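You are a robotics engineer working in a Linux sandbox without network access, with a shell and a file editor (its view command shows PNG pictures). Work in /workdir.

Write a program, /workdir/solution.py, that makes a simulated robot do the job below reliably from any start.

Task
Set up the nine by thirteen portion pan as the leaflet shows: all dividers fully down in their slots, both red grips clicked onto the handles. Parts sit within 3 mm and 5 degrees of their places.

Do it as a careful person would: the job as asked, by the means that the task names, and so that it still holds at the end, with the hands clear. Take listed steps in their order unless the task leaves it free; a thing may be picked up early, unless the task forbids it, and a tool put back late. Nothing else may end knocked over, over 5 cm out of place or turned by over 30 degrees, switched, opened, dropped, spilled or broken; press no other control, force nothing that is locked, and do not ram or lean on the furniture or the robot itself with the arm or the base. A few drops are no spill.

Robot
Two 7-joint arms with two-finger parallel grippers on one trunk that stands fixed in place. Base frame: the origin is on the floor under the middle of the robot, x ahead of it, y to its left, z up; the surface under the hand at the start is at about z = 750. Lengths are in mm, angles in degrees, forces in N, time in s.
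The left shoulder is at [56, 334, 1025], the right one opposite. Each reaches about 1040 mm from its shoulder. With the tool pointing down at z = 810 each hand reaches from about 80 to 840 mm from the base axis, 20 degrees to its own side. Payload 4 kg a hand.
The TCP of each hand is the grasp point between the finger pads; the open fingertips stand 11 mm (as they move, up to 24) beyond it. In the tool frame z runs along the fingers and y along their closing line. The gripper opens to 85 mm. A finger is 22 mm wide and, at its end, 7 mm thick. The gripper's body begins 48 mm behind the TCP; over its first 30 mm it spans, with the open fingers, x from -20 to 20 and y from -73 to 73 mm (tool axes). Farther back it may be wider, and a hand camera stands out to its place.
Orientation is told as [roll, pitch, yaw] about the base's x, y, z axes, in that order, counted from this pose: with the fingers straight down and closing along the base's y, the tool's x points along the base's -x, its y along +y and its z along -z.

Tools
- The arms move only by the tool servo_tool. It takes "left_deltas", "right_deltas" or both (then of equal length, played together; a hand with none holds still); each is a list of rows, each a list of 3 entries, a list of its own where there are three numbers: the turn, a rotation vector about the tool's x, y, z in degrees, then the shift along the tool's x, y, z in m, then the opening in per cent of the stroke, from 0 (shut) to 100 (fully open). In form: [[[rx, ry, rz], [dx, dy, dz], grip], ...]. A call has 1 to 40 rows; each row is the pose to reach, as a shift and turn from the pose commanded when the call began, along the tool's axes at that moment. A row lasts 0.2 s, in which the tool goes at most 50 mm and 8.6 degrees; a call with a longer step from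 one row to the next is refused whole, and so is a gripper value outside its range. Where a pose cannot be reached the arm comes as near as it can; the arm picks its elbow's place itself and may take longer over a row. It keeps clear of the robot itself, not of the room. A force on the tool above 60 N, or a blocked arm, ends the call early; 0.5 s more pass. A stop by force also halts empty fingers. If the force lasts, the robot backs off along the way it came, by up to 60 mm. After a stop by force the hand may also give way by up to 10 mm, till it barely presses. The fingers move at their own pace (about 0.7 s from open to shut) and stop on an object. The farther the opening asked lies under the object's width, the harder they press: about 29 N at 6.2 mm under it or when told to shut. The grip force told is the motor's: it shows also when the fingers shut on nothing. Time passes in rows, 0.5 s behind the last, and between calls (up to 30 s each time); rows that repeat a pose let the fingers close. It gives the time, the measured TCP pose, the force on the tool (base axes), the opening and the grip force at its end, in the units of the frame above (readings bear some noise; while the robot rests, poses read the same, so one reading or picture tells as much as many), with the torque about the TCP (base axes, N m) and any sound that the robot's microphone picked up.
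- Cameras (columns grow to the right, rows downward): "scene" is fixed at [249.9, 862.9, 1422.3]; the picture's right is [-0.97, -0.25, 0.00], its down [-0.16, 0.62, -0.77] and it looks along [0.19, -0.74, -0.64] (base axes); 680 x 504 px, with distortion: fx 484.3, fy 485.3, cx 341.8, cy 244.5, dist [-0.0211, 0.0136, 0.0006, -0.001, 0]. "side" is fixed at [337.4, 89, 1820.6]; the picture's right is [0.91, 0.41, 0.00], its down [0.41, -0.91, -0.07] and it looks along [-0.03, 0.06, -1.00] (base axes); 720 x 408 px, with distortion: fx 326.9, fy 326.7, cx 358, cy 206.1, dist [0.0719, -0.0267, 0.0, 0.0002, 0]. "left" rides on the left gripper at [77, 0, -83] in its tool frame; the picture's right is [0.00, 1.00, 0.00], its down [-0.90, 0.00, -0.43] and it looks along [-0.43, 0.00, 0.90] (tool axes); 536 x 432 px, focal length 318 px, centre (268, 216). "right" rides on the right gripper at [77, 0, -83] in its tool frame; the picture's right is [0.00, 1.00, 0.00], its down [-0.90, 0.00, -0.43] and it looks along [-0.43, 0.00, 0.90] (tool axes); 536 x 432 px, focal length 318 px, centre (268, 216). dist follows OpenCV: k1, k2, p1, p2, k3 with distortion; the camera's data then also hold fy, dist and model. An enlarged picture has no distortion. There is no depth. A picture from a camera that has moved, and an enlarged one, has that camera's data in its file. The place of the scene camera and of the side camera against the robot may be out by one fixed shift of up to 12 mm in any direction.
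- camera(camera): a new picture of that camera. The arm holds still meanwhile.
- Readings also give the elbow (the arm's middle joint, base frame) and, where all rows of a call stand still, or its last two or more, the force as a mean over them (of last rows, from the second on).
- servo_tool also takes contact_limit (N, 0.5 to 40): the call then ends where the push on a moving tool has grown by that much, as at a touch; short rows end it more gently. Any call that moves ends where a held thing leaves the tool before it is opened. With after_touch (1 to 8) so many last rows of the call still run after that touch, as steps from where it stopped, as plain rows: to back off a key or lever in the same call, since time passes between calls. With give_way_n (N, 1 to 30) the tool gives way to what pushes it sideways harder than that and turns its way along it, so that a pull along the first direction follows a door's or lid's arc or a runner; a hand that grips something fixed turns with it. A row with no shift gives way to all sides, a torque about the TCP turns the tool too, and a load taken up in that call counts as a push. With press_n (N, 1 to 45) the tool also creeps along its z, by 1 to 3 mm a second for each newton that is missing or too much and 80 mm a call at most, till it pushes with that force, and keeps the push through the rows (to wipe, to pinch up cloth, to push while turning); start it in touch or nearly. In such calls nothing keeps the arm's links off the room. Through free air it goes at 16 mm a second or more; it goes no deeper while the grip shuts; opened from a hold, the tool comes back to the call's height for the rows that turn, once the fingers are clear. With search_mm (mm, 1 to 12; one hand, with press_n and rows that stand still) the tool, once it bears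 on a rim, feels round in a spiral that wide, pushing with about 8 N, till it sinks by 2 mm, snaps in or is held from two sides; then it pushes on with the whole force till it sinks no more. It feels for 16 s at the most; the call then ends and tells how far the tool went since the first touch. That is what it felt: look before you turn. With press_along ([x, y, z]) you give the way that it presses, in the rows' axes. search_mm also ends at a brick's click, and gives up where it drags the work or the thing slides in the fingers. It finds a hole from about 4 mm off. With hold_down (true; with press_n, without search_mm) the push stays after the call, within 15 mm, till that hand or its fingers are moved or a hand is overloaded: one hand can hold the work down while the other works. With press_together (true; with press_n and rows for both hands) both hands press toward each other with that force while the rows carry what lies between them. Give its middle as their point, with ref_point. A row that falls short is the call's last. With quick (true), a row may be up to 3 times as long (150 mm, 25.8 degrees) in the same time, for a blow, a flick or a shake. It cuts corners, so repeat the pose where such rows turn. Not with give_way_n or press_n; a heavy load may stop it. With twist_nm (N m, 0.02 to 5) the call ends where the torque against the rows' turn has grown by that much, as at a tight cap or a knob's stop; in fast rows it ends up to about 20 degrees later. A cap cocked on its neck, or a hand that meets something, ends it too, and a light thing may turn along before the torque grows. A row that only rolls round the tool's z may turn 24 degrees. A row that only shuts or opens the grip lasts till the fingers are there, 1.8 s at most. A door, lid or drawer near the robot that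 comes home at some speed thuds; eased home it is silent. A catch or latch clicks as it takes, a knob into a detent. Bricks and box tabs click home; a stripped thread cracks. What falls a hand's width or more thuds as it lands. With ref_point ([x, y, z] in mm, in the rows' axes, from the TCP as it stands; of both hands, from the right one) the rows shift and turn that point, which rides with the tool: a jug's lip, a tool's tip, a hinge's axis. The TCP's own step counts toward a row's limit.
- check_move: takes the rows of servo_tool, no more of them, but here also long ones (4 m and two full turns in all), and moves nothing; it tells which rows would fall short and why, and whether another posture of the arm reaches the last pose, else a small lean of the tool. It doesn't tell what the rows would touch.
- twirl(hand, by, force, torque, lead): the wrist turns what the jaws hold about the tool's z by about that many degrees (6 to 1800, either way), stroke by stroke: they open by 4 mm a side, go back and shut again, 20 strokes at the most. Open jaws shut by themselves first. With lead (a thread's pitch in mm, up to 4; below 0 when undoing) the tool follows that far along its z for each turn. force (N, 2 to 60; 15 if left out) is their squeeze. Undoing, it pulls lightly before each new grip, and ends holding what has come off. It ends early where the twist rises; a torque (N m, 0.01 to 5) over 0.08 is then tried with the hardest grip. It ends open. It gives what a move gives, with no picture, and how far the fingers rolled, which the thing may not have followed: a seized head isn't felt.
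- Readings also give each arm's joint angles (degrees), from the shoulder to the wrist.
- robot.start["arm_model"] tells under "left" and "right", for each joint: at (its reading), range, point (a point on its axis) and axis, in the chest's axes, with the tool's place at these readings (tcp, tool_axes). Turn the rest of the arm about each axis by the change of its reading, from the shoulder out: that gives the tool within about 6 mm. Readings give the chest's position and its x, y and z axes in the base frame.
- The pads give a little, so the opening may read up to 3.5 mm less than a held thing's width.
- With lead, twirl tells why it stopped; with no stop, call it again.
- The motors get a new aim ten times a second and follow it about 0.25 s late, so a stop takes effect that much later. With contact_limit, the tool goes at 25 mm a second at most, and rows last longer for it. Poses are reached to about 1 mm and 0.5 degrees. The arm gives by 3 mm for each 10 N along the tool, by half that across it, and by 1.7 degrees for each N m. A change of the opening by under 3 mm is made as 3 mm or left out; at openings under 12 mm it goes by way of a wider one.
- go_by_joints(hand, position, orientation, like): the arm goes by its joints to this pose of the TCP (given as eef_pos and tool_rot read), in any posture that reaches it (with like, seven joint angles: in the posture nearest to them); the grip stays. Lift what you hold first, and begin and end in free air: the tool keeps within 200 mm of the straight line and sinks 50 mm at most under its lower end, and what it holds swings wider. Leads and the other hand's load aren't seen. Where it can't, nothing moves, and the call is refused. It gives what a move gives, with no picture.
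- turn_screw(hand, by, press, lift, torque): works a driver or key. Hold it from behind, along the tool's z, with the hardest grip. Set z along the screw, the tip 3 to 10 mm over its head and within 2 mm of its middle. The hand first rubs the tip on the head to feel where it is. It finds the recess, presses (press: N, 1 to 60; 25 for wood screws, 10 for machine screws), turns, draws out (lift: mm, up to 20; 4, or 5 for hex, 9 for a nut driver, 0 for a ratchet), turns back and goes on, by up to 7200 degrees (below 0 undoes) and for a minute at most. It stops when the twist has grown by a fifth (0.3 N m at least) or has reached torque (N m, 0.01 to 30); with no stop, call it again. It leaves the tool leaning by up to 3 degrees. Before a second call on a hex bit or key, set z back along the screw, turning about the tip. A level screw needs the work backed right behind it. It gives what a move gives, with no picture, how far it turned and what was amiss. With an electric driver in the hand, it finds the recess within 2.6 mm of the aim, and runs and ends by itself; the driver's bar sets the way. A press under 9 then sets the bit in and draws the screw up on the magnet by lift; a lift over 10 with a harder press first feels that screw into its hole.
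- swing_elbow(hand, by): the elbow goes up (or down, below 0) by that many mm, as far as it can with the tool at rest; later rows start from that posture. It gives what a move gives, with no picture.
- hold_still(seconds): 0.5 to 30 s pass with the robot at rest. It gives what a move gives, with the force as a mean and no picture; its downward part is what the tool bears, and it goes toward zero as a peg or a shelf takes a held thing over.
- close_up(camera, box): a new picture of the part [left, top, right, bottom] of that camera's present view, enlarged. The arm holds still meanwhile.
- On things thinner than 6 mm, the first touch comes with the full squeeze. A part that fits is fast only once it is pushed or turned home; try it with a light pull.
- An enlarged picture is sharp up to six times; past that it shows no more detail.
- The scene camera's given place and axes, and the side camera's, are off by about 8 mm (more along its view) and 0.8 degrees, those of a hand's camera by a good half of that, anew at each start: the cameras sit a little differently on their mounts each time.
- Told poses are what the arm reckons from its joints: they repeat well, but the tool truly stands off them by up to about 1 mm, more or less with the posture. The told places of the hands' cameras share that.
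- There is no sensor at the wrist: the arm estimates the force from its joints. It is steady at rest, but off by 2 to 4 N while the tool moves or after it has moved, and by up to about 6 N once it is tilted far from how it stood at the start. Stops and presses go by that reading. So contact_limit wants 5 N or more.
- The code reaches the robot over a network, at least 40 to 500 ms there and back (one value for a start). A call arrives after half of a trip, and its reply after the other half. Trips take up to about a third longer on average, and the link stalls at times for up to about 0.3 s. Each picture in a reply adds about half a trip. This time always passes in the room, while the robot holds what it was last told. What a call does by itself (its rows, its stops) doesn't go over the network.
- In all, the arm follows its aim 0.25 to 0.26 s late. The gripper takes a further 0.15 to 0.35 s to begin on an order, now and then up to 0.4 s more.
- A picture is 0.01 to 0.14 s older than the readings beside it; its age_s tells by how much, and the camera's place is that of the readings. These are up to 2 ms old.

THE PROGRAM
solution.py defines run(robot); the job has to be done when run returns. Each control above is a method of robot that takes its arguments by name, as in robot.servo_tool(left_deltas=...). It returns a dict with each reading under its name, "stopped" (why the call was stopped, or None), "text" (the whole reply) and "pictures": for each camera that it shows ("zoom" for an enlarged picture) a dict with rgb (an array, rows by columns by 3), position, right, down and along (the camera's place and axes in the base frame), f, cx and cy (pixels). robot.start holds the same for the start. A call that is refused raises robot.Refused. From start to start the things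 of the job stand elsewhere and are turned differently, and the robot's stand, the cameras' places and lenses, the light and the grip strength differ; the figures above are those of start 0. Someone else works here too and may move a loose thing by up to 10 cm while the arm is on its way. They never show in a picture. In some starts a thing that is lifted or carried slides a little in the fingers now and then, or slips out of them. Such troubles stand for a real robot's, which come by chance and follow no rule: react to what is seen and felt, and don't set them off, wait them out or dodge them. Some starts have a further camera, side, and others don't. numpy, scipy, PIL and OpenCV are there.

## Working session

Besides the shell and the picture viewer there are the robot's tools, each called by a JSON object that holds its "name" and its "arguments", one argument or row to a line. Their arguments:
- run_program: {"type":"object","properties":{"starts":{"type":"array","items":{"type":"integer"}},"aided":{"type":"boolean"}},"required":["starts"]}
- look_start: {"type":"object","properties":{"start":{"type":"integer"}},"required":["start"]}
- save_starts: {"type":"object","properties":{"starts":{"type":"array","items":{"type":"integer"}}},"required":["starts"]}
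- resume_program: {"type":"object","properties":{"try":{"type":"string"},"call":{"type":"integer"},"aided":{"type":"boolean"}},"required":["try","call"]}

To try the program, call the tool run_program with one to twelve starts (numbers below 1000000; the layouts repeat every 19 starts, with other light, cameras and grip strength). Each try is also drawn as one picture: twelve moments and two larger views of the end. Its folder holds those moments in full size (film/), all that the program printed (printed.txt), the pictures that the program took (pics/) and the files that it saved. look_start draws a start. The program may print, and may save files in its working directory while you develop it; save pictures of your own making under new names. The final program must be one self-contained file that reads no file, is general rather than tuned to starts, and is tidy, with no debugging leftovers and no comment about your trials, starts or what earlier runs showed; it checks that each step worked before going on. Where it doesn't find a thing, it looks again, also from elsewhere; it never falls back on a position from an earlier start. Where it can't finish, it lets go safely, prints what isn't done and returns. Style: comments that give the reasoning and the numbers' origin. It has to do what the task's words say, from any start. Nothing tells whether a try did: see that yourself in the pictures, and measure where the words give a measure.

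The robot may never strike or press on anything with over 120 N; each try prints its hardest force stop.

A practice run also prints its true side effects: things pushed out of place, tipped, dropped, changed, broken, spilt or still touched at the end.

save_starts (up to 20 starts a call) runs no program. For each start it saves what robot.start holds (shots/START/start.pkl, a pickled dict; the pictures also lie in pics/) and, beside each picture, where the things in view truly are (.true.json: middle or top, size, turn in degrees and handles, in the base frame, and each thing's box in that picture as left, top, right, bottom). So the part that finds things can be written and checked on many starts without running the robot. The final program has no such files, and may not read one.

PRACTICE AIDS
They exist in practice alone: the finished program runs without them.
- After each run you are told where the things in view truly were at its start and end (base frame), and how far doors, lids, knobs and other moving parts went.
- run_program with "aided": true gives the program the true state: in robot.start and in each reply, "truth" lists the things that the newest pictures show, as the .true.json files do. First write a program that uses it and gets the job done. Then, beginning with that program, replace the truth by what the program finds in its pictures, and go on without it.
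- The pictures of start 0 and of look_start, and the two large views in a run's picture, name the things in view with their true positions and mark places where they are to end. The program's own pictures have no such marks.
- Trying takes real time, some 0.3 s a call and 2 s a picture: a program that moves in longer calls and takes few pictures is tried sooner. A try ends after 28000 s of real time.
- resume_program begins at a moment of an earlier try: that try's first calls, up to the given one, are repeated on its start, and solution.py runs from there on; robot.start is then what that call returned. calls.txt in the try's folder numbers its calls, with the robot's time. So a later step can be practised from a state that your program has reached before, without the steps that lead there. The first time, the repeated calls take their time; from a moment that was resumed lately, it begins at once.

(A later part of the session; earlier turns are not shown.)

```bash
cd /workdir && cat src/g_job.py
```

```text
# ---------------------------------------------------------------- the job

CARRY = 75.0    # a divider over its seat: the lower edge clears the rim by 25 mm
ENTRY = 54.0    # the lower edge is 4 mm over the rim
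ENGAGED = 38.0  # the ends are in the slots' mouths
TRIES = 12      # for each part
# Matches of an outline: an upright divider mirrors the wood and reaches 0.5, one that lies 0.55 or more.
FAINT, PLAIN = 0.44, 0.54
UPRIGHT_SPREAD = np.array([0.3, 0.6, 0.1, 0.1, 0.05, 0.2])  # steps for fitting a divider that stands in slots


class Job:
    def __init__(self, robot):
        self.link = Link(robot)
        self.left, self.right = self.hands = Hand(self.link, "left"), Hand(self.link, "right")
        self.left.other, self.right.other = self.right, self.left
        self.pan = None
        self.racked = {LONG: [], SHORT: []}  # poses, nearest to the pan first
        self.racks = {}                      # blocks of each rack
        self.loose = []                      # poses of the grips that are still to be fitted
        self.done = []                       # kind and slot of what is in place
        self.lost = None                     # the last known pose of a part that has been moved, but is not in place
        self.tried = []                      # tool poses of grasps that failed on the present part
        self.drags = []                      # shifts that were meant to free it
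        self.misfit = False                  # that part stands at its place, but has failed the check
        self.clicks = 0                      # clicks heard before it was last taken

    def blocks(self):
        """The boxes of the racks, and of the parts whose places are known."""
        parts = [(kind, self.pan @ slot) for kind, slot in self.done] + [(GRIP, pose) for pose in self.loose]
        parts += [(kind, pose) for kind, poses in self.racked.items() for pose in poses]
        return sum(self.racks.values(), []) + [put(pose, kind.corners) for kind, pose in parts]

    def count(self, kind):
        """How many parts of this kind are in place."""
        return sum(done is kind for done, _ in self.done)

    def ground(self, floor=BOARD_Z):
        return Ground(self.pan, self.blocks(), floor)

    @property
    def holder(self):
        return next((hand for hand in self.hands if hand.load), None)

    # ---- looking

    def look(self, hand, position, yaw=180, lean=0):
        """A picture from about that place; the camera comes nearer to the shoulder if it must."""
        pose = eye_pose(np.array(position, float), yaw, lean)
        reach = hand.to_wrist(pose)
        hand.travel(shifted(pose, -unit(reach) * max(0, norm(reach) - SPAN[1])), opening=STROKE, rest=1)
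        return hand.picture().hide(hand.other)

    def nearer_hand(self, point, handy=None):
        """The hand on that side; near the middle, the one that is at work anyway."""
        if handy and abs(point[1]) < 130:
            return handy
        return self.left if point[1] > 0 else self.right

    def find_pan(self, hand):
        for position in ([540, 80, 1300], [460, 250, 1300], [460, -100, 1300], [660, 80, 1300]):
            pan = search_pan(self.look(hand, position))
            if pan is not None:
                return pan
        raise Trouble("the pan was not found")

    def survey(self):
        # From the start the hands may stand close together, so the outer one leaves first.
        for hand in sorted(self.hands, key=lambda h: -h.side * h.aim[1, 3]):
            hand.unwind()
        self.pan = self.find_pan(self.left)
        for hand in self.hands:
            # Turning about the vertical shows the mount's shift, moving sideways its roll.
            s = hand.side
            places = (([20, 130 * s, 380], 180, 0), ([50, 40 * s, 300], 180, 15), ([-20, -90 * s, 380], 180, 0),
                      ([-30, 20 * s, 370], 135 * s, 0), ([-30, 0, 350], 90 * s, 0))
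            views = [self.look(hand, self.pan[:3, 3] + place, yaw, lean) for place, yaw, lean in places]
            pan = calibrate(hand, views, self.pan)
            print(hand.name, "lens", hand.lens, pan[:2, 3], bearing(pan[:3, 0]))  # DEV
            if hand is self.left:
                self.pan = pan
            else:
                hand.offset = (self.pan - pan)[:3, 3]
                hand.aim = shifted(hand.aim, hand.offset)
        self.look_at_rack(SHORT)
        self.look_for_grips(self.right)
        self.look_at_rack(LONG)

    def check_pan(self, hand):
        """Measures the pan anew from above, for it may have been moved."""
        for _ in range(3):
            view = self.look(hand, put(self.pan, [-30, 30 * hand.side, 380]))
            pan = fit_pan(view, self.pan)
            if pan is not None:
                print("pan moved", (inv(self.pan) @ pan)[:2, 3], round(bearing((inv(self.pan) @ pan)[:3, 0]), 2))  # DEV
                self.pan = pan
                return view
            self.pan = self.find_pan(hand)
        raise Trouble("the pan's rim could not be measured")

    def look_at_rack(self, kind):
        """Finds the dividers of this kind that stand in their rack."""
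        side, stray = 1 if kind is LONG else -1, self.lost is not None
        count = len(kind.slots) - self.count(kind) - stray
        places = [put(self.pan, [x, y * side, 0]) for x, y in ((-80, 310), (-80, 400), (40, 330), (-80, -310))]
        if self.racked[kind]:
            places.insert(0, np.mean(self.racked[kind], 0)[:3, 3])
        poses = []
        for place in places:
            view = self.look(self.nearer_hand(place), [place[0] - 10, place[1], RACK_TOP + 330])
            found = [refine(kind, pose, [view], UPRIGHT_SPREAD, 5)[0] for pose in standing(view, kind, self.pan)]
            poses = max(poses, found, key=len)
            if len(poses) >= count or stray:
                break
        print("RACK", kind.name, len(poses), "of", count)  # DEV
        if stray:
            # They are taken from the pan's side, so the stray one is the nearest; it may also hide another.
            poses = poses[len(poses) - count:] if len(poses) >= count else self.racked[kind]
        self.racked[kind] = poses
        if poses:
            last = poses[-1]
            self.racks[kind] = rack_blocks(kind, last if put(inv(last), self.pan[:3, 3])[1] > 0 else last @ HALF_TURN)

    def look_for_grips(self, hand):
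        """Finds the grips that are not on a handle yet, from right to left."""
        fitted = [put(self.pan, slot[:3, 3]) for kind, slot in self.done if kind is GRIP]
        self.loose = []
        for x, y in ((-120, 0), (-120, 220), (-120, -220), (0, 0)):
            place = put(self.pan, [x, y, 420])
            for pose in red_places(self.look(self.nearer_hand(place, hand), place, lean=10), self.pan):
                known = fitted + [other[:3, 3] for other in self.loose]
                if len(known) < 2 and all(norm((pose[:3, 3] - place)[:2]) > 30 for place in known):
                    self.loose.append(pose)
            if len(self.loose) + len(fitted) == 2:
                break
        self.loose.sort(key=lambda pose: pose[1, 3])

    def views_of(self, hand, kind, rough, wishes):
        """Pictures of a part at about this pose, from about the wished directions."""
        views = []
        for pose in viewpoints(hand, rough[:3, 3], 270 if kind is GRIP else 370, wishes, self.ground()):
            if hand.visit(pose):
                view = hand.close_up(put(rough, kind.corners * [1.6, 3, 3])) if kind is GRIP else hand.picture()
                views.append(view.hide(hand.other))
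        if len(views) < 2:
            raise Trouble(f"the {hand.name} camera can't get near the {kind.name}")
        return views

    def locate(self, hand, kind, rough):
        """The pose of a part that lies in any way at about this pose, and how well it fits the pictures."""
        hand = self.nearer_hand(rough[:3, 3], hand)
        along, across = level([0, 0, 0], bearing(rough[:3, 0]))[:3, :2].T
        if kind is GRIP:
            part, score = seek_grip(self.views_of(hand, kind, rough, [UP, UP + along, UP - along]), rough[:3, 3])
        else:
            views = self.views_of(hand, kind, rough, [UP] + [UP + 0.6 * way for way in (across, -across, along, -along)])
            known = pan_blocks(self.pan) + handle_blocks(self.pan) + self.blocks()
            # One that stands in its slot is tried first: its top edge and its neighbour's look like one that lies.
            part, score = refine(kind, self.pan @ kind.slots[self.count(kind)],
                                 [view.without_edges(known) for view in views], UPRIGHT_SPREAD, 5)
            part, score = (part, 1.0) if score > FAINT - 0.06 else seek_divider(kind, views, rough, known)
        print("SEEN", kind.name, put(inv(self.pan), part[:3, 3]), "x", part[:3, 0], "z", part[:3, 2], round(score, 2), truth_near(kind, part))  # DEV
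        return part, score

    def find_stray(self, hand, kind):
        """Looks for a divider that is not in its rack: where it was last, and then all over the board."""
        places = [self.pan @ level([x, y, 0], 45) for x, y in ((-40, 0), (-80, 260), (-80, -260), (-200, 0))]
        best = (None, (FAINT + PLAIN) / 2)
        for place in [self.lost] * (self.lost is not None) + places:
            # It is measured well only near the middle of the pictures.
            for _ in range(3):
                rough = level([*place[:2, 3], BOARD_Z + 35], bearing(place[:3, 0]))
                place, score = self.locate(hand, kind, rough)
                off, upright = gap(place, rough)[0], abs(place[2, 2]) > 0.8
                if off < 110 and score > (FAINT if off < 60 and upright else PLAIN):
                    return place
                best = max(best, (place, score), key=lambda fit: fit[1])
                if off < 110 or score < PLAIN:
                    break
        if best[0] is None:
            raise Trouble(f"the {kind.name} was not found")
        return best[0]

    def find(self, hand, kind):
        """The pose of the part that comes next."""
        if kind is GRIP:
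            self.look_for_grips(hand)
            if self.loose:
                # The handles are fitted from right to left, too; but a lost grip comes first.
                k = 0 if self.lost is None else np.argmin([gap(pose, self.lost)[0] for pose in self.loose])
                part, score = self.locate(hand, kind, self.loose.pop(k))
                if score > FAINT:
                    return part
            raise Trouble("the grip was not found")
        self.look_at_rack(kind)
        if self.lost is None and self.racked[kind]:
            return self.racked[kind].pop(0)
        self.look_for_grips(hand)
        self.lost = self.find_stray(hand, kind)
        return self.lost

    # ---- taking

    def fetch(self, kind, slot):
        """Finds the next part and takes it; returns the hand that has it, or None if it has fallen into place."""
        seat = self.pan @ slot
        expected = (self.loose if kind is GRIP else self.racked[kind])[:1]
        grasp = self.lost is None and expected and choose_grasp(self.hands, kind, expected[0], seat, Ground(self.pan, []))
        hand = grasp.hand if grasp else self.nearer_hand((seat if self.lost is None else self.lost)[:3, 3])
        for _ in range(7):
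            self.check_pan(hand)
            part, seat = self.find(hand, kind), self.pan @ slot
            if lies_in(kind, part, seat) and not self.misfit:
                return None
            ground = self.ground(min(BOARD_Z, put(part, kind.corners)[:, 2].min() + 3))
            grasp = choose_grasp(self.hands, kind, part, seat, ground, self.tried)
            if grasp is None:
                self.drag(kind, part, ground)
                continue
            if grasp.hand is not hand:
                # Each hand goes by its own camera, for the two arms' readings differ a little.
                hand = grasp.hand
                self.check_pan(hand)
            self.pick_up(grasp, kind, part, ground)
            if not (grasp.hold.shallow and part[2, 3] < BOARD_Z + RIM_TOP / 2):
                return hand
            # The tips' corners may lose it if it is turned; on the pan the fingers can reach round it.
            self.put_down(hand)
        raise Trouble(f"the {kind.name} can't be got into the open")

    def pick_up(self, grasp, kind, part, ground):
        """Takes the part and lifts it clear; a stray one gently, as it may be caught."""
        hand = grasp.hand
        hold = grasp.hold  # DEV
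        print("PICK", kind.name, hand.name, part[:3, 3], dict(roll=hold.roll, along=hold.along, lean=hold.lean, depth=hold.depth, skew=round(grasp.skew)))  # DEV
        stray = self.lost is not None
        self.take(grasp, kind, part)
        self.misfit, self.clicks = False, self.link.clicks
        stops = [shifted(hand.aim, shift) for shift in way_out(hand, ground)]
        stops.append(hand.raised((stops or [hand.aim])[-1]))
        if not hand.move(*stops, step=15, rest=1, **({"contact_limit": 20} if stray else {})):
            self.lost = hand.pose @ hand.held
            self.tried.append(part @ grasp.pose)
            self.release(hand, -50 * hand.aim[:3, 2])
            raise Trouble(f"the {kind.name} is caught under something")

    def drag(self, kind, part, ground):
        """Presses on a part that leaves no room for the fingers, and draws it into the open."""
        hand, tool, width, shift = choose_drag(self.hands, kind, part, ground, self.drags)
        print("DRAG", hand.name, put(inv(part), tool[:3, 3]), width, shift)  # DEV
        self.lost = part
        self.drags.append(shift)
        hand.travel(shifted(tool, UP * 60), opening=width, rest=2)
        hand.go(shifted(tool, UP * 20), step=15)
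        # The pads hold better on the part than the part does on wood.
        if not hand.move(shifted(tool, -UP * 20), step=2, contact_limit=6):
            hand.move(press_n=10, rest=3)
            # Arm and fingers bend by some millimetres before the part moves.
            hand.move(shifted(hand.aim, shift + unit(shift) * (3 + width / 6)), step=5, rest=1, press_n=10)
            self.lost = shifted(part, shift)
        hand.go(shifted(hand.aim, UP * 60), step=20)

    def last_look(self, hand, kind, hold, part):
        """Corrects the part's pose across the fingers, and makes sure that it is still there."""
        if kind is GRIP:
            view = hand.close_up(put(part, kind.corners * 1.4)).hide(hand.other)
            # One picture tells where it is across the line of sight, and how it is turned about it.
            sight = np.abs(hold.pose[:3, 2])
            seen, share = fit_grip(part, [view], np.r_[2 - 1.95 * sight, 0.05 + 2 * sight])
            there = share > 0.4 and gap(seen, part)[0] < 8
            print("last look", (inv(part) @ seen)[:3, 3], round(share, 2))  # DEV
        else:
            view = hand.picture().hide(hand.other)
            spread = [1, 0.1, 1, 0.1, 0.3, 0.05] if hold.pinch else [0.1, 1, 0.1, 0.1, 0.05, 0.3]
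< truncated lines 277-352 >
...                     key=lambda hold: sum(gap(hold.pose, inv(holder.held))))
        return part

    def pass_on(self, giver, seat):
        """The other hand takes the part, with a hold that suits its seat if there is one."""
        taker, kind, ground = giver.other, giver.load, self.ground()
        taker.park()
        hold = next_hold(inv(giver.held), giver.width, seat_costs(taker, kind, seat, ground))[0]
        if hold is None:
            others = {hold: [(abs(hold.along) + abs(hold.lean), None)] for hold in kind.holds if hold.depth > 10}
            hold = next_hold(inv(giver.held), giver.width, others)[0]
        giving, taking = meeting(giver, hold, ground)
        giver.travel(giving, step=30, swing=6, rest=1)
        part = self.locate_held(giver, -taking[:3, 2])
        grasp = choose_grasp([taker], kind, part, seat, ground, self.tried)
        if grasp is None:
            raise Trouble(f"the {kind.name} can't be taken from the {giver.name} hand")
        hold = grasp.hold  # DEV
        print("PASS", taker.name, dict(roll=hold.roll, along=hold.along, lean=hold.lean, depth=hold.depth, skew=round(grasp.skew)))  # DEV
        self.take(grasp, kind, part)
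        self.release(giver, -60 * giver.aim[:3, 2])
        giver.park()
        return taker

    # ---- dividers

    def post_watcher(self, holder, plate):
        """Takes the other hand's camera to where it watches a divider: broadside, 35 degrees off the vertical.

        From there the top edge is bright, and no other edge of the pan lines up with it.
        """
        watcher, options = holder.other, []
        for end, side, slant in itertools.product((np.eye(4), HALF_TURN), (-35, 35), both(0, 10, 20)):
            pose = plate @ end @ frame(UP * HALF_HEIGHT, turn(X * side) @ turn(Y * slant)) @ eye_pose(UP * 380, 180)
            crowded = max(0, 30 - watcher.room([pose]))
            options.append((watcher.strain(pose) + crowded + 0.3 * abs(slant) + 0.02 * gap(pose, watcher.aim)[1], pose))
        print("post cost", round(min(o[0] for o in options), 1))  # DEV
        if not any(watcher.visit(pose) for _, pose in sorted(options, key=lambda option: option[0])[:4]):
            raise Trouble(f"the {watcher.name} camera can't get near the divider")

    def watch(self, holder, **ranges):
        """Measures how the divider sits in the fingers, from an enlarged picture of each half.

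        Returns by how many degrees it has pivoted.
        """
        kind, guess = holder.load, holder.pose @ holder.held
        views = [holder.other.close_up(put(guess, grid((end * 25, end * (kind.half + 30)), [0], (-50, 35)))).hide(holder)
                 for end in (-1, 1)]
        plate, score = fit_in_plane(kind, guess, views, **ranges)
        # The same pictures show the walls at its ends; measuring from them cancels the camera's errors.
        along, misses = guess[:3, 0], []
        for view in views:
            edges = RimEdges(view.without(put(plate, kind.corners)), self.pan, 8)
            ends = np.abs(edges.outward @ self.pan[:3, :3].T @ along) > 0.9
            if ends.sum() > 8:
                here, there = edges.misses(self.pan)[ends], edges.misses(shifted(self.pan, along))[ends]
                misses.append(np.median(here / (here - there)))
        # The fingers fix the divider's plane; it can only have slid within that.
        change = inv(guess) @ shifted(plate, -along * np.mean(misses or [0]))
        pivot = turn_vector(change[:3, :3])[1]
        print("watch", change[:3, 3], turn_vector(change[:3, :3]), round(score, 2), "rim", np.array(misses))  # DEV
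        if not misses or np.abs(misses).max() > 4:
            raise Trouble("the pan is not where it was")
        if score < FAINT - 0.08:
            raise Trouble(f"the {kind.name} is not where it was in the fingers")
        holder.held = nudged(holder.held, np.r_[change[0, 3], 0, change[2, 3], 0, pivot, 0])
        return pivot

    def insert(self, hand, seat, doubtful):
        """Lowers the held divider into its slot; if it is doubtful how it is held, that is measured first."""
        def wanted(height):
            return shifted(seat, UP * height + seat[:3, 0] * bias)

        def height():
            return (hand.pose @ hand.held)[2, 3] - seat[2, 3]

        bias = 0.0
        hand.travel(wanted(CARRY) @ inv(hand.held), step=30, swing=6, rest=1)
        if doubtful:
            hold = hand.hold
            self.locate_held(hand, seat[:3, 1] * np.sign(seat[:3, 1] @ hand.other.to_wrist(hand.aim)) * -1)
            if hand.hold.roll != hold.roll:
                raise Trouble("the divider is upside down")
            hand.go(wanted(CARRY) @ inv(hand.held), step=10, swing=3, rest=1)
        self.post_watcher(hand, wanted(ENTRY))
        for _ in range(5):
            self.watch(hand, slide=10, sink=12, pivot=8)
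            hand.go(wanted(ENTRY) @ inv(hand.held), step=6, swing=1.5, rest=1)
            for _ in range(3):
                self.watch(hand, slide=4, sink=6, pivot=3)
                error = inv(wanted(ENTRY)) @ hand.pose @ hand.held
                print("entry error", error[:3, 3], turn_vector(error[:3, :3]))  # DEV
                if abs(error[0, 3]) < 0.6 and abs(turn_vector(error[:3, :3])[1]) < 0.6:
                    break
                hand.aim = shifted(hand.aim, 0.6 * (hand.pose - hand.aim)[:3, 3])
                hand.go(wanted(ENTRY) @ inv(hand.held), step=2, swing=1, rest=1)
            free = hand.move(shifted(hand.aim, UP * (ENGAGED - ENTRY)), step=2, rest=1, contact_limit=7)
            pivot = self.watch(hand, slide=4, sink=8, pivot=7)
            if free and abs(pivot) < 1.2:
                break
            print("CAUGHT", free, pivot)  # DEV
            # An end that is caught on the rim stays up, so the divider stands too far towards it.
            bias += 0.8 * np.sign(pivot) * (abs(pivot) > 0.8)
            hand.go(shifted(hand.aim, UP * (CARRY - ENGAGED - 5)), step=8)
        else:
            raise Trouble("the divider does not enter its slot")
        hand.move(shifted(hand.aim, -UP * (height() - 5)), step=4, contact_limit=10)
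        hand.move(shifted(hand.aim, -UP * (height() + 2.5)), step=1, contact_limit=8)
        print("seat", height())  # DEV
        self.release(hand, UP * 60)

    def press(self, kind, seat, along, force):
        """Presses on the part's top with shut fingers; returns how far above its place it is there."""
        options, ground = [], self.ground()
        for hand, lean, facing in itertools.product(self.hands, both(0, 8, 16, 24), (1, -1)):
            tool = seat @ Hold(kind.size, 0, along, lean, facing, 0, width=0).pose
            strain = hand.strain(np.array([tool, shifted(tool, UP * 90)])).max()
            cost = (5 * strain + 0.5 * abs(lean) + 0.1 * sum(gap(tool, hand.aim)) + 0.03 * abs(hand.roll(tool))
                    + ground.risk([shifted(tool, UP * 1.5)], [0]))
            options.append((cost, hand, tool))
        _, hand, tool = min(options, key=lambda option: option[0])
        hand.travel(shifted(tool, UP * 50), opening=0)
        if hand.move(shifted(tool, UP * 5), step=4, contact_limit=8) or force > 10:
            hand.move(shifted(hand.aim, -UP * (8 + 0.4 * force)), step=1, contact_limit=force)
        height = hand.pose[2, 3] - tool[2, 3]
        print("PRESS", hand.name, along, round(height, 1))  # DEV
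        hand.go(shifted(hand.aim, UP * 50), step=25)
        return height

    # ---- grips

    def click_on(self, hand, seat):
        """Presses the held grip onto its handle."""
        hand.travel(shifted(seat, UP * 36) @ inv(hand.held), step=30, swing=6, rest=1)
        self.measure_grip(hand)
        for _ in range(3):
            hand.go(shifted(seat, UP * 15) @ inv(hand.held), step=5, swing=2, rest=1)
            self.measure_grip(hand)
            hand.aim = shifted(hand.aim, 0.6 * (hand.pose - hand.aim)[:3, 3])
            hand.go(shifted(seat, UP * 12) @ inv(hand.held), step=2, swing=1, rest=1)
            # It snaps on at 15 to 23 N, and the arm gives by 8 mm until then.
            hand.move(shifted(hand.aim, -UP * 28), step=1, contact_limit=28)
            print("clicks", self.link.clicks - self.clicks, (hand.pose @ hand.held)[2, 3] - seat[2, 3])  # DEV
            pivot = self.measure_grip(hand)
            if self.link.clicks > self.clicks or abs(pivot) < 4:
                break
            # It has 2 mm of play between the handle's arms; an end that lands on one stays up.
            seat = shifted(seat, seat[:3, 0] * 2 * np.sign(pivot))
            hand.go(shifted(hand.aim, UP * 18), step=3)
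        self.release(hand, UP * 60)

    # ---- one part

    def check_divider(self, kind, seat):
        """Feels whether the divider is down at both ends, and presses it home if it is not."""
        for force in (8, 20, 20):
            heights = [self.press(kind, seat, along, force) for along in both(kind.half - 27)]
            # Pressing, the fingers read up to 2.5 mm low; over an empty slot they sink by 6 mm or more.
            if max(heights) < 2:
                return min(heights) > -4.5
        return False

    def check_grip(self, hand, seat):
        """Whether the grip is on its handle and has clicked; without the click it sits only 1 mm higher."""
        views = self.views_of(hand, GRIP, seat, [UP + seat[:3, 0], UP - seat[:3, 0]])
        part, share = fit_grip(seat, views, np.array([3, 3, 3, 0.3, 3, 3]))
        print("CHECK", (inv(seat) @ part)[:3, 3], turn_vector((inv(seat) @ part)[:3, :3]), round(share, 2), truth_near(GRIP, part))  # DEV
        if share < FAINT or not lies_in(GRIP, part, seat):
            return False
        for along in both(0, 25):
            if self.link.clicks == self.clicks:
                self.press(GRIP, seat, along, 30)
        return self.link.clicks > self.clicks

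    def place(self, kind, slot):
        """One try at putting the next part in this slot."""
        hand, doubtful = self.holder, self.holder is not None
        if doubtful:
            hand.park()
            self.check_pan(hand.other)
        else:
            hand = self.fetch(kind, slot)
        seat = self.pan @ slot
        for _ in range(4):
            if self.holder is None:
                break
            ways = seat_costs(hand, kind, seat, self.ground(), [hand.hold]).get(hand.hold)
            if not ways:
                hand, doubtful = self.pass_on(hand, seat), False
                continue
            end = min(ways, key=lambda way: way[0] + 0.2 * gap(hand.pose @ hand.held, way[1])[1])[1]
            if kind is GRIP:
                self.click_on(hand, end)
            else:
                self.insert(hand, end, doubtful)
        if self.holder:
            raise Trouble(f"no hand got a hold on the {kind.name} that suits its place")
        self.lost = seat
        hand = hand or self.nearer_hand(seat[:3, 3])
        if not (self.check_grip(hand, seat) if kind is GRIP else self.check_divider(kind, seat)):
            self.misfit = True
            raise Trouble(f"the {kind.name} is not home in its place")

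    def put_down(self, hand):
        """Lays the held part down: a divider aslant over the pan, which it spans, and a grip before the pan."""
        part, ground = hand.pose @ hand.held, self.ground()
        spots = grid([-175], span(-200, 200, 25)) if hand.load is GRIP else grid([0], [0])
        options = []
        for (x, y), yaw in itertools.product(spots, span(0, 345, 15)):
            moved = level(put(self.pan, [x, y, 0]), yaw) @ frame(-part[:3, 3] * [1, 1, 0]) @ hand.pose
            points = put(moved @ hand.held, hand.load.cloud)
            tool = shifted(moved, -UP * ground.over(points).min())
            # Square to the pan it could drop into a slot, and lengthwise between two dividers.
            if hand.load is GRIP or 8 < abs(wrap(bearing((inv(self.pan) @ tool @ hand.held)[:3, 0]), 180)) < 40:
                options.append((5 * hand.strain(tool) + tool[2, 3] + 0.05 * sum(gap(tool, hand.aim))
                                + min(ground.risk([tool], [hand.hold.opening]), 200), tool))
        tool = min(options, key=lambda option: option[0])[1]
        hand.travel(shifted(tool, UP * 30))
        hand.move(shifted(tool, -UP * 10), step=3, contact_limit=6)
        self.lost = hand.pose @ hand.held
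        self.release(hand, UP * 60)

    def recover(self, trouble, again):
        """Gets the hands clear after a failed try; a part that has failed again is laid down."""
        if isinstance(trouble, Dropped):
            hand = trouble.hand
            self.lost = hand.pose @ hand.held
            hand.move(opening=hand.hold.opening)
            hand.move(backed(hand.aim, 30), shifted(backed(hand.aim, 30), UP * 40), step=20)
        if self.left.load and self.right.load:
            self.release(self.left, -60 * self.left.aim[:3, 2])
        if self.holder:
            self.holder.other.park()
            if again:
                self.put_down(self.holder)

    def fill(self, kind, slot):
        """Puts a part in this slot, trying again after whatever goes wrong."""
        trouble, had_it = None, False
        for _ in range(TRIES):
            try:
                if trouble:
                    print(f"{trouble}; trying again")
                    again, had_it = had_it, self.holder is not None and not had_it
                    self.recover(trouble, again)
                self.place(kind, slot)
            except Trouble as new:
                trouble = new
            else:
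                self.done.append((kind, slot))
                self.lost, self.tried, self.drags, self.misfit = None, [], [], False
                self.clicks = self.link.clicks
                return
        raise trouble

    def leave(self):
        """Lays down what is still held, and takes the hands away."""
        for step in [lambda: self.holder and self.put_down(self.holder), self.left.park, self.right.park]:
            try:
                step()
            except Trouble as trouble:
                print(trouble)


def lies_in(kind, part, seat):
    """Whether the part stands in its place or right over it, so that it only needs pressing down."""
    error = inv(seat) @ part
    ends = put(error, [[-kind.half, 0, 0], [kind.half, 0, 0]])
    return abs(error[0, 3]) < 3 and np.abs(ends[:, 1]).max() < 3 and ends[:, 2].max() < 15 and error[2, 2] > 0.96


def run(robot):
    job = Job(robot)
    try:
        job.survey()
        for kind in (LONG, SHORT, GRIP):
            for slot in kind.slots:
                job.fill(kind, slot)
        print("All nine dividers are down in their slots and both grips have clicked on.")
    except Trouble as trouble:
        missing = [f"{len(kind.slots) - job.count(kind)} x {kind.name}" for kind in (LONG, SHORT, GRIP)]
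        print(f"Stopped, as {trouble}. Not in place: {', '.join(missing)}.")
    job.leave()
```

```bash
cd /workdir && sed -n 275,355p src/g_job.py; ls runs | tail -20; cat rp.py; cat t17.py; cat t18.py; cat off.py
```

```text
            view = hand.picture().hide(hand.other)
            spread = [1, 0.1, 1, 0.1, 0.3, 0.05] if hold.pinch else [0.1, 1, 0.1, 0.1, 0.05, 0.3]
            seen, score = refine(kind, part, [view], np.array(spread))
            there = max(score, match(kind, seen[None], [view], kind.lengthwise)[0]) > 0.3
            print("last look", (inv(part) @ seen)[:3, 3], round(score, 2), match(kind, seen[None], [view], kind.lengthwise))  # DEV
        if not there:
            raise Trouble(f"the {kind.name} is no longer where it was")
        return seen

    def take(self, grasp, kind, part):
        """Closes the fingers on the part."""
        hand, hold = grasp.hand, grasp.hold
        self.tried.append(part @ grasp.pose)
        hand.travel(backed(part @ grasp.pose, 90 if hand.other.load else 55), opening=grasp.opening, rest=2)
        part = self.last_look(hand, kind, hold, part)
        goal = backed(part @ grasp.pose, -6 * hold.shallow)
        hand.go(backed(goal, hold.depth + 20), step=15)
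        free = hand.move(goal, step=2 if hold.pinch else 5, contact_limit=7)
        short = gap(goal, hand.pose)[0]
        if not free and short > (hold.depth + 7 if hold.pinch else 0.4 * hold.depth):
            hand.go(backed(hand.aim, 50), step=15)
            raise Trouble(f"the fingers met something on their way to the {kind.name}")
        # The tips come forward as they shut: on a surface they have to ride along it.
        riding = {"press_n": 10, "rest": 4} if hold.shallow or (hold.pinch and not free) else {}
        if riding:
            hand.move(**riding)
        hand.move(opening=hold.closed, **riding)
        self.lost = part
        if not (hold.width + hold.closed) / 2 < hand.width < hold.width + 3 + 0.4 * abs(grasp.skew):
            hand.move(opening=grasp.opening)
            hand.go(backed(hand.aim, 50), step=15)
            raise Trouble(f"the fingers missed the {kind.name}")
        self.tried.pop()
        hand.load, hand.hold = kind, hold
        hand.held = inv(hand.pose) @ part if hold.pinch else inv(backed(hold.pose, short))

    def release(self, hand, way):
        """Opens the fingers and draws them away by this vector."""
        opening = hand.hold.opening + 4 * hand.hold.pinch
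        hand.load = None
        hand.move(opening=opening)
        start = hand.aim
        if not hand.move(shifted(start, way), step=15) and gap(start, hand.pose)[0] < 30:
            raise Trouble(f"the {hand.name} hand can't draw away")

    def measure_grip(self, hand):
        """Measures how the grip sits in the fingers, which fix its two sides; returns how far it has pivoted."""
        guess = hand.pose @ hand.held
        closing = np.abs(hand.held[1, :3])
        view = hand.close_up(put(guess, GRIP.corners * 1.3))
        seen, share = fit_grip(guess, [view], np.r_[[4, 0.5, 0.5] * (1 - 0.6 * closing), 0.1 + 0.2 * closing],
                               squash=1 - closing * (1 - hand.width / hand.hold.width))
        print("in hand", (inv(guess) @ seen)[:3, 3], turn_vector((inv(guess) @ seen)[:3, :3]), round(share, 2), truth_near(GRIP, seen))  # DEV
        if share < 0.3:
            return 0.0
        hand.held = inv(hand.pose) @ seen
        return turn_vector((inv(guess) @ seen)[:3, :3])[1]

    def locate_held(self, holder, towards):
        """Measures the held part with the other hand's camera, which looks from about that direction."""
        kind = holder.load
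        if kind is GRIP:
            self.measure_grip(holder)
        guess = holder.pose @ holder.held
        wishes = [towards + UP * 0.3, towards + UP + 0.7 * guess[:3, 0], towards + UP - 0.7 * guess[:3, 0], UP]
        views = self.views_of(holder.other, kind, guess, wishes)
        if kind is GRIP:
            part, score = fit_grip(guess, views, np.array([3, 3, 3, 1, 3, 3]))
        else:
            # This also checks the side of the notches.
            fits = [fit_held(kind, holder.pose, guess @ frame(R=turn(X * roll)), views) for roll in (0, 180)]
            part, score = fits[int(fits[1][1] > fits[0][1] + 0.04)]
        print("HELD", (inv(guess) @ part)[:3, 3], turn_vector((inv(guess) @ part)[:3, :3]), round(score, 2), truth_near(kind, part))  # DEV
        if score < FAINT or gap(part, guess)[0] > 40:
            raise Trouble(f"the {kind.name} was not seen in the {holder.name} hand")
        holder.held = inv(holder.pose) @ part
        holder.hold = min((hold for hold in kind.holds if hold.width == holder.hold.width),
                          key=lambda hold: sum(gap(hold.pose, inv(holder.held))))
        return part

    def pass_on(self, giver, seat):
016_start116
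016_start117
016_start118
017_start113
017_start114
017_start115
017_start116
017_start117
017_start118
018_start113
018_start114
018_start118
018_start119
018_start120
019_start120
019_start121
019_start122
019_start123
019_start124
019_start125
import pickle,numpy as np,cv2,sys,os
if os.path.exists('v/a.png'): os.remove('v/a.png')
def replies(d):
    f=open(f'runs/{d}/replies.pkl','rb'); start=pickle.load(f); out=[]
    while True:
        try: out.append(pickle.load(f))
        except EOFError: return start,out
def pics(d):
    last,R=replies(d); out={}
    for r in R:
        if r[0]=='refused': continue
        if 'left_eef_pos' in r[3]: last=r[3]
        if r[1] in('camera','close_up'): out[r[0]]=(r[2]['camera'],r[3]['pictures'].get('zoom') or r[3]['pictures'][r[2]['camera']],{**last,**r[3]})
    return out
def mont(ims,cols,out,W=536,names=None):
    o=[]
    for i,im in enumerate(ims):
        h=int(W*0.806); sc=min(W/im.shape[1],h/im.shape[0])
        im=cv2.resize(im,None,fx=sc,fy=sc,interpolation=cv2.INTER_AREA if sc<1 else cv2.INTER_CUBIC)
        c=np.zeros((h,W,3),np.uint8); c[:im.shape[0],:im.shape[1]]=im[:h,:W]
        if names: cv2.putText(c,str(names[i]),(4,14),0,0.5,(0,255,255),1)
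        o.append(c)
    while len(o)%cols: o.append(o[0]*0)
    cv2.imwrite(out,np.vstack([np.hstack(o[i:i+cols]) for i in range(0,len(o),cols)]))
if __name__=='__main__':
    ims=[];names=[]
    for a in sys.argv[3:]:
        d,ns=a.split(':'); P=pics(d)
        for n in (ns.split(',') if ns else P): ims.append(P[int(n)][1]['rgb'][...,::-1]); names.append(f'{d} {n}')
    mont(ims,int(sys.argv[1]),'v/a.png',int(sys.argv[2]),names)
from off import *
import re
def lenses(d):
    hands=two(); pans={}
    for l in open(f'runs/{d}/log.txt'):
        m=re.match(r'(left|right) lens \[(.*)\] \[(.*)\] (.*)',l)
        if m:
            hands[m[1]].lens=np.array(m[2].split(),float); pans[m[1]]=level([*map(float,m[3].split()),BOARD_Z],float(m[4]))
            if m[1]=='right': hands['right'].offset=(pans['left']-pans['right'])[:3,3]; return hands
if __name__=='__main__':
  P0=[p.copy() for p in GRIP_PIECES]; res={}
  for d in sorted(glob.glob('runs/014_*')):
    d=d[5:]; P=pics(d); n=0; hands=lenses(d)
    for l in open(f'runs/{d}/log.txt'):
        m=re.match(r'\s+#(\d+) (\S+) (\S+)',l)
        if m: n=int(m[1])
        if l.startswith('in hand'):
            v=newview(P[n],hands); w=v.hand.width
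            t=min((t for t in v.truth if 'grip' in t['name']),key=lambda t:norm(t['centre']-v.tool[:3,3]))
            if t['tilt']>5 or tilt(v.tool[:3,2])>6: continue
            guess=frame(t['centre'],v.tool[:3,:3]@TOOL_DOWN)
            for name,sc in (('rigid',[1,1,1]),('y',[1,w/20,1]),('yz',[1,w/20,20/w]),('y2',[1,(w/20)**1.5,1])):
                GRIP_PIECES[:]=[p*sc for p in P0]
                seen,share=fit_grip(guess,[v],np.array([4,.2,.5,.1,.3,.1]))
                res.setdefault((name,w<19.5),[]).append(np.r_[six(guess,seen)[:3],tilt(-seen[:3,2])-t['tilt'],share])
  for k,r in res.items(): print(k,len(r),np.mean(r,0),np.std(r,0))
from t17 import *
# seek_grip on all recorded view triples
bad=0;N=0
for d in sorted(glob.glob('runs/014_*'))+sorted(glob.glob('runs/011_*')):
    d=d[5:]; P=pics(d); hands=lenses(d); cams=[]
    for l in open(f'runs/{d}/log.txt'):
        m=re.match(r'\s+#(\d+) (\S+) (\S+)',l)
        if m and m[2]=='close_up': cams.append(int(m[1]))
        if m and m[2]=='camera': cams=[]
        if l.startswith('SEEN grip'):
            views=[newview(P[c],hands) for c in cams[-3:]]
            c=views[0]; mid=c.on_level(c.size/2,790)
            ts=[t for v in views for t in v.truth if 'grip' in t['name']]
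            t=min(ts,key=lambda t:norm(views[0].pixels(np.array(t['centre']))-c.size/2))
            import io,contextlib
            with contextlib.redirect_stdout(io.StringIO()): p,s=seek_grip(views,np.array(t['centre'])+[4,-4,3]); 
            e=norm(p[:3,3]-t['centre']); a=abs(tilt(-p[:3,2])-t['tilt']); N+=1
            if e>3.5 or a>12 or s<.55: bad+=1; print(d,cams[-3:],round(s,2),round(e,1),round(tilt(-p[:3,2])),t['tilt'])
print(bad,N)
import glob,pickle,sys,time,os
from rp import *
for f in ['a_head','a_parts','b_motion','c_view','d_plates','d_seek','e_grips','f_plan']:
    if os.path.exists(f'src/{f}.py'): exec(compile(open(f'src/{f}.py').read(),f,'exec'))
np.set_printoptions(legacy="1.25",precision=2,suppress=True,linewidth=200)
class FakeHand:
    def __init__(s,name): s.name=name; s.lens=np.zeros(7); s.offset=np.zeros(3); s.side=1 if name=='left' else -1
def oldview(f,hands):
    d=pickle.load(open(f,'rb')); h=hands[d['hand']]; h.pose=frame(d['p']+h.offset,d['R']); h.width=d['w']; v=View(d['pic'],h); v.truth=d['truth']; v.tool=h.pose; return v
def newview(rec,hands):
    name,pic,o=rec
    for n,h in hands.items():
        h.pose=frame(o[n+'_eef_pos']+h.offset,Rotation.from_euler('xyz',o[n+'_tool_rot'],degrees=True).as_matrix()@TOOL_DOWN); h.width=o[n+'_grip_width']
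    v=View(pic,hands[name]); v.truth=o.get('truth'); v.tool=hands[name].pose; return v
def two(): return {n:FakeHand(n) for n in ('left','right')}
def xyy(T): return None if T is None else np.r_[T[:2,3],bearing(T[:3,0])]
def canvas(v,k=2,gam=.7):
    im=(255*(v.rgb[...,::-1]/255)**gam).astype(np.uint8); im[v.open==0]=im[v.open==0]//2+np.array([0,40,0],np.uint8); return cv2.resize(im,None,fx=k,fy=k,interpolation=cv2.INTER_CUBIC)
def dots(im,px,k=2,col=(0,0,255),r=1):
    for p in px:
        if abs(p).max()<5000: cv2.circle(im,tuple(np.round(((p+.5)*k-.5)*16).astype(int)),int(r*16),col,-1,cv2.LINE_AA,4)
def six(A,B): D=inv(A)@B; return np.r_[D[:3,3],turn_vector(D[:3,:3])]
def thaw(z):
    h=FakeHand(z['name']); h.lens=z['lens']; h.offset=z['offset']; h.pose=z['told']@frame([0,0,-900]); h.width=85
    v=View(dict(rgb=z['rgb'],position=z['told'][:3,3],right=z['told'][:3,0],down=z['told'][:3,1],along=z['told'][:3,2],f=z['f'],cx=z['centre'][0]+.5,cy=z['centre'][1]+.5),h); v.open=z['open']; return v
```

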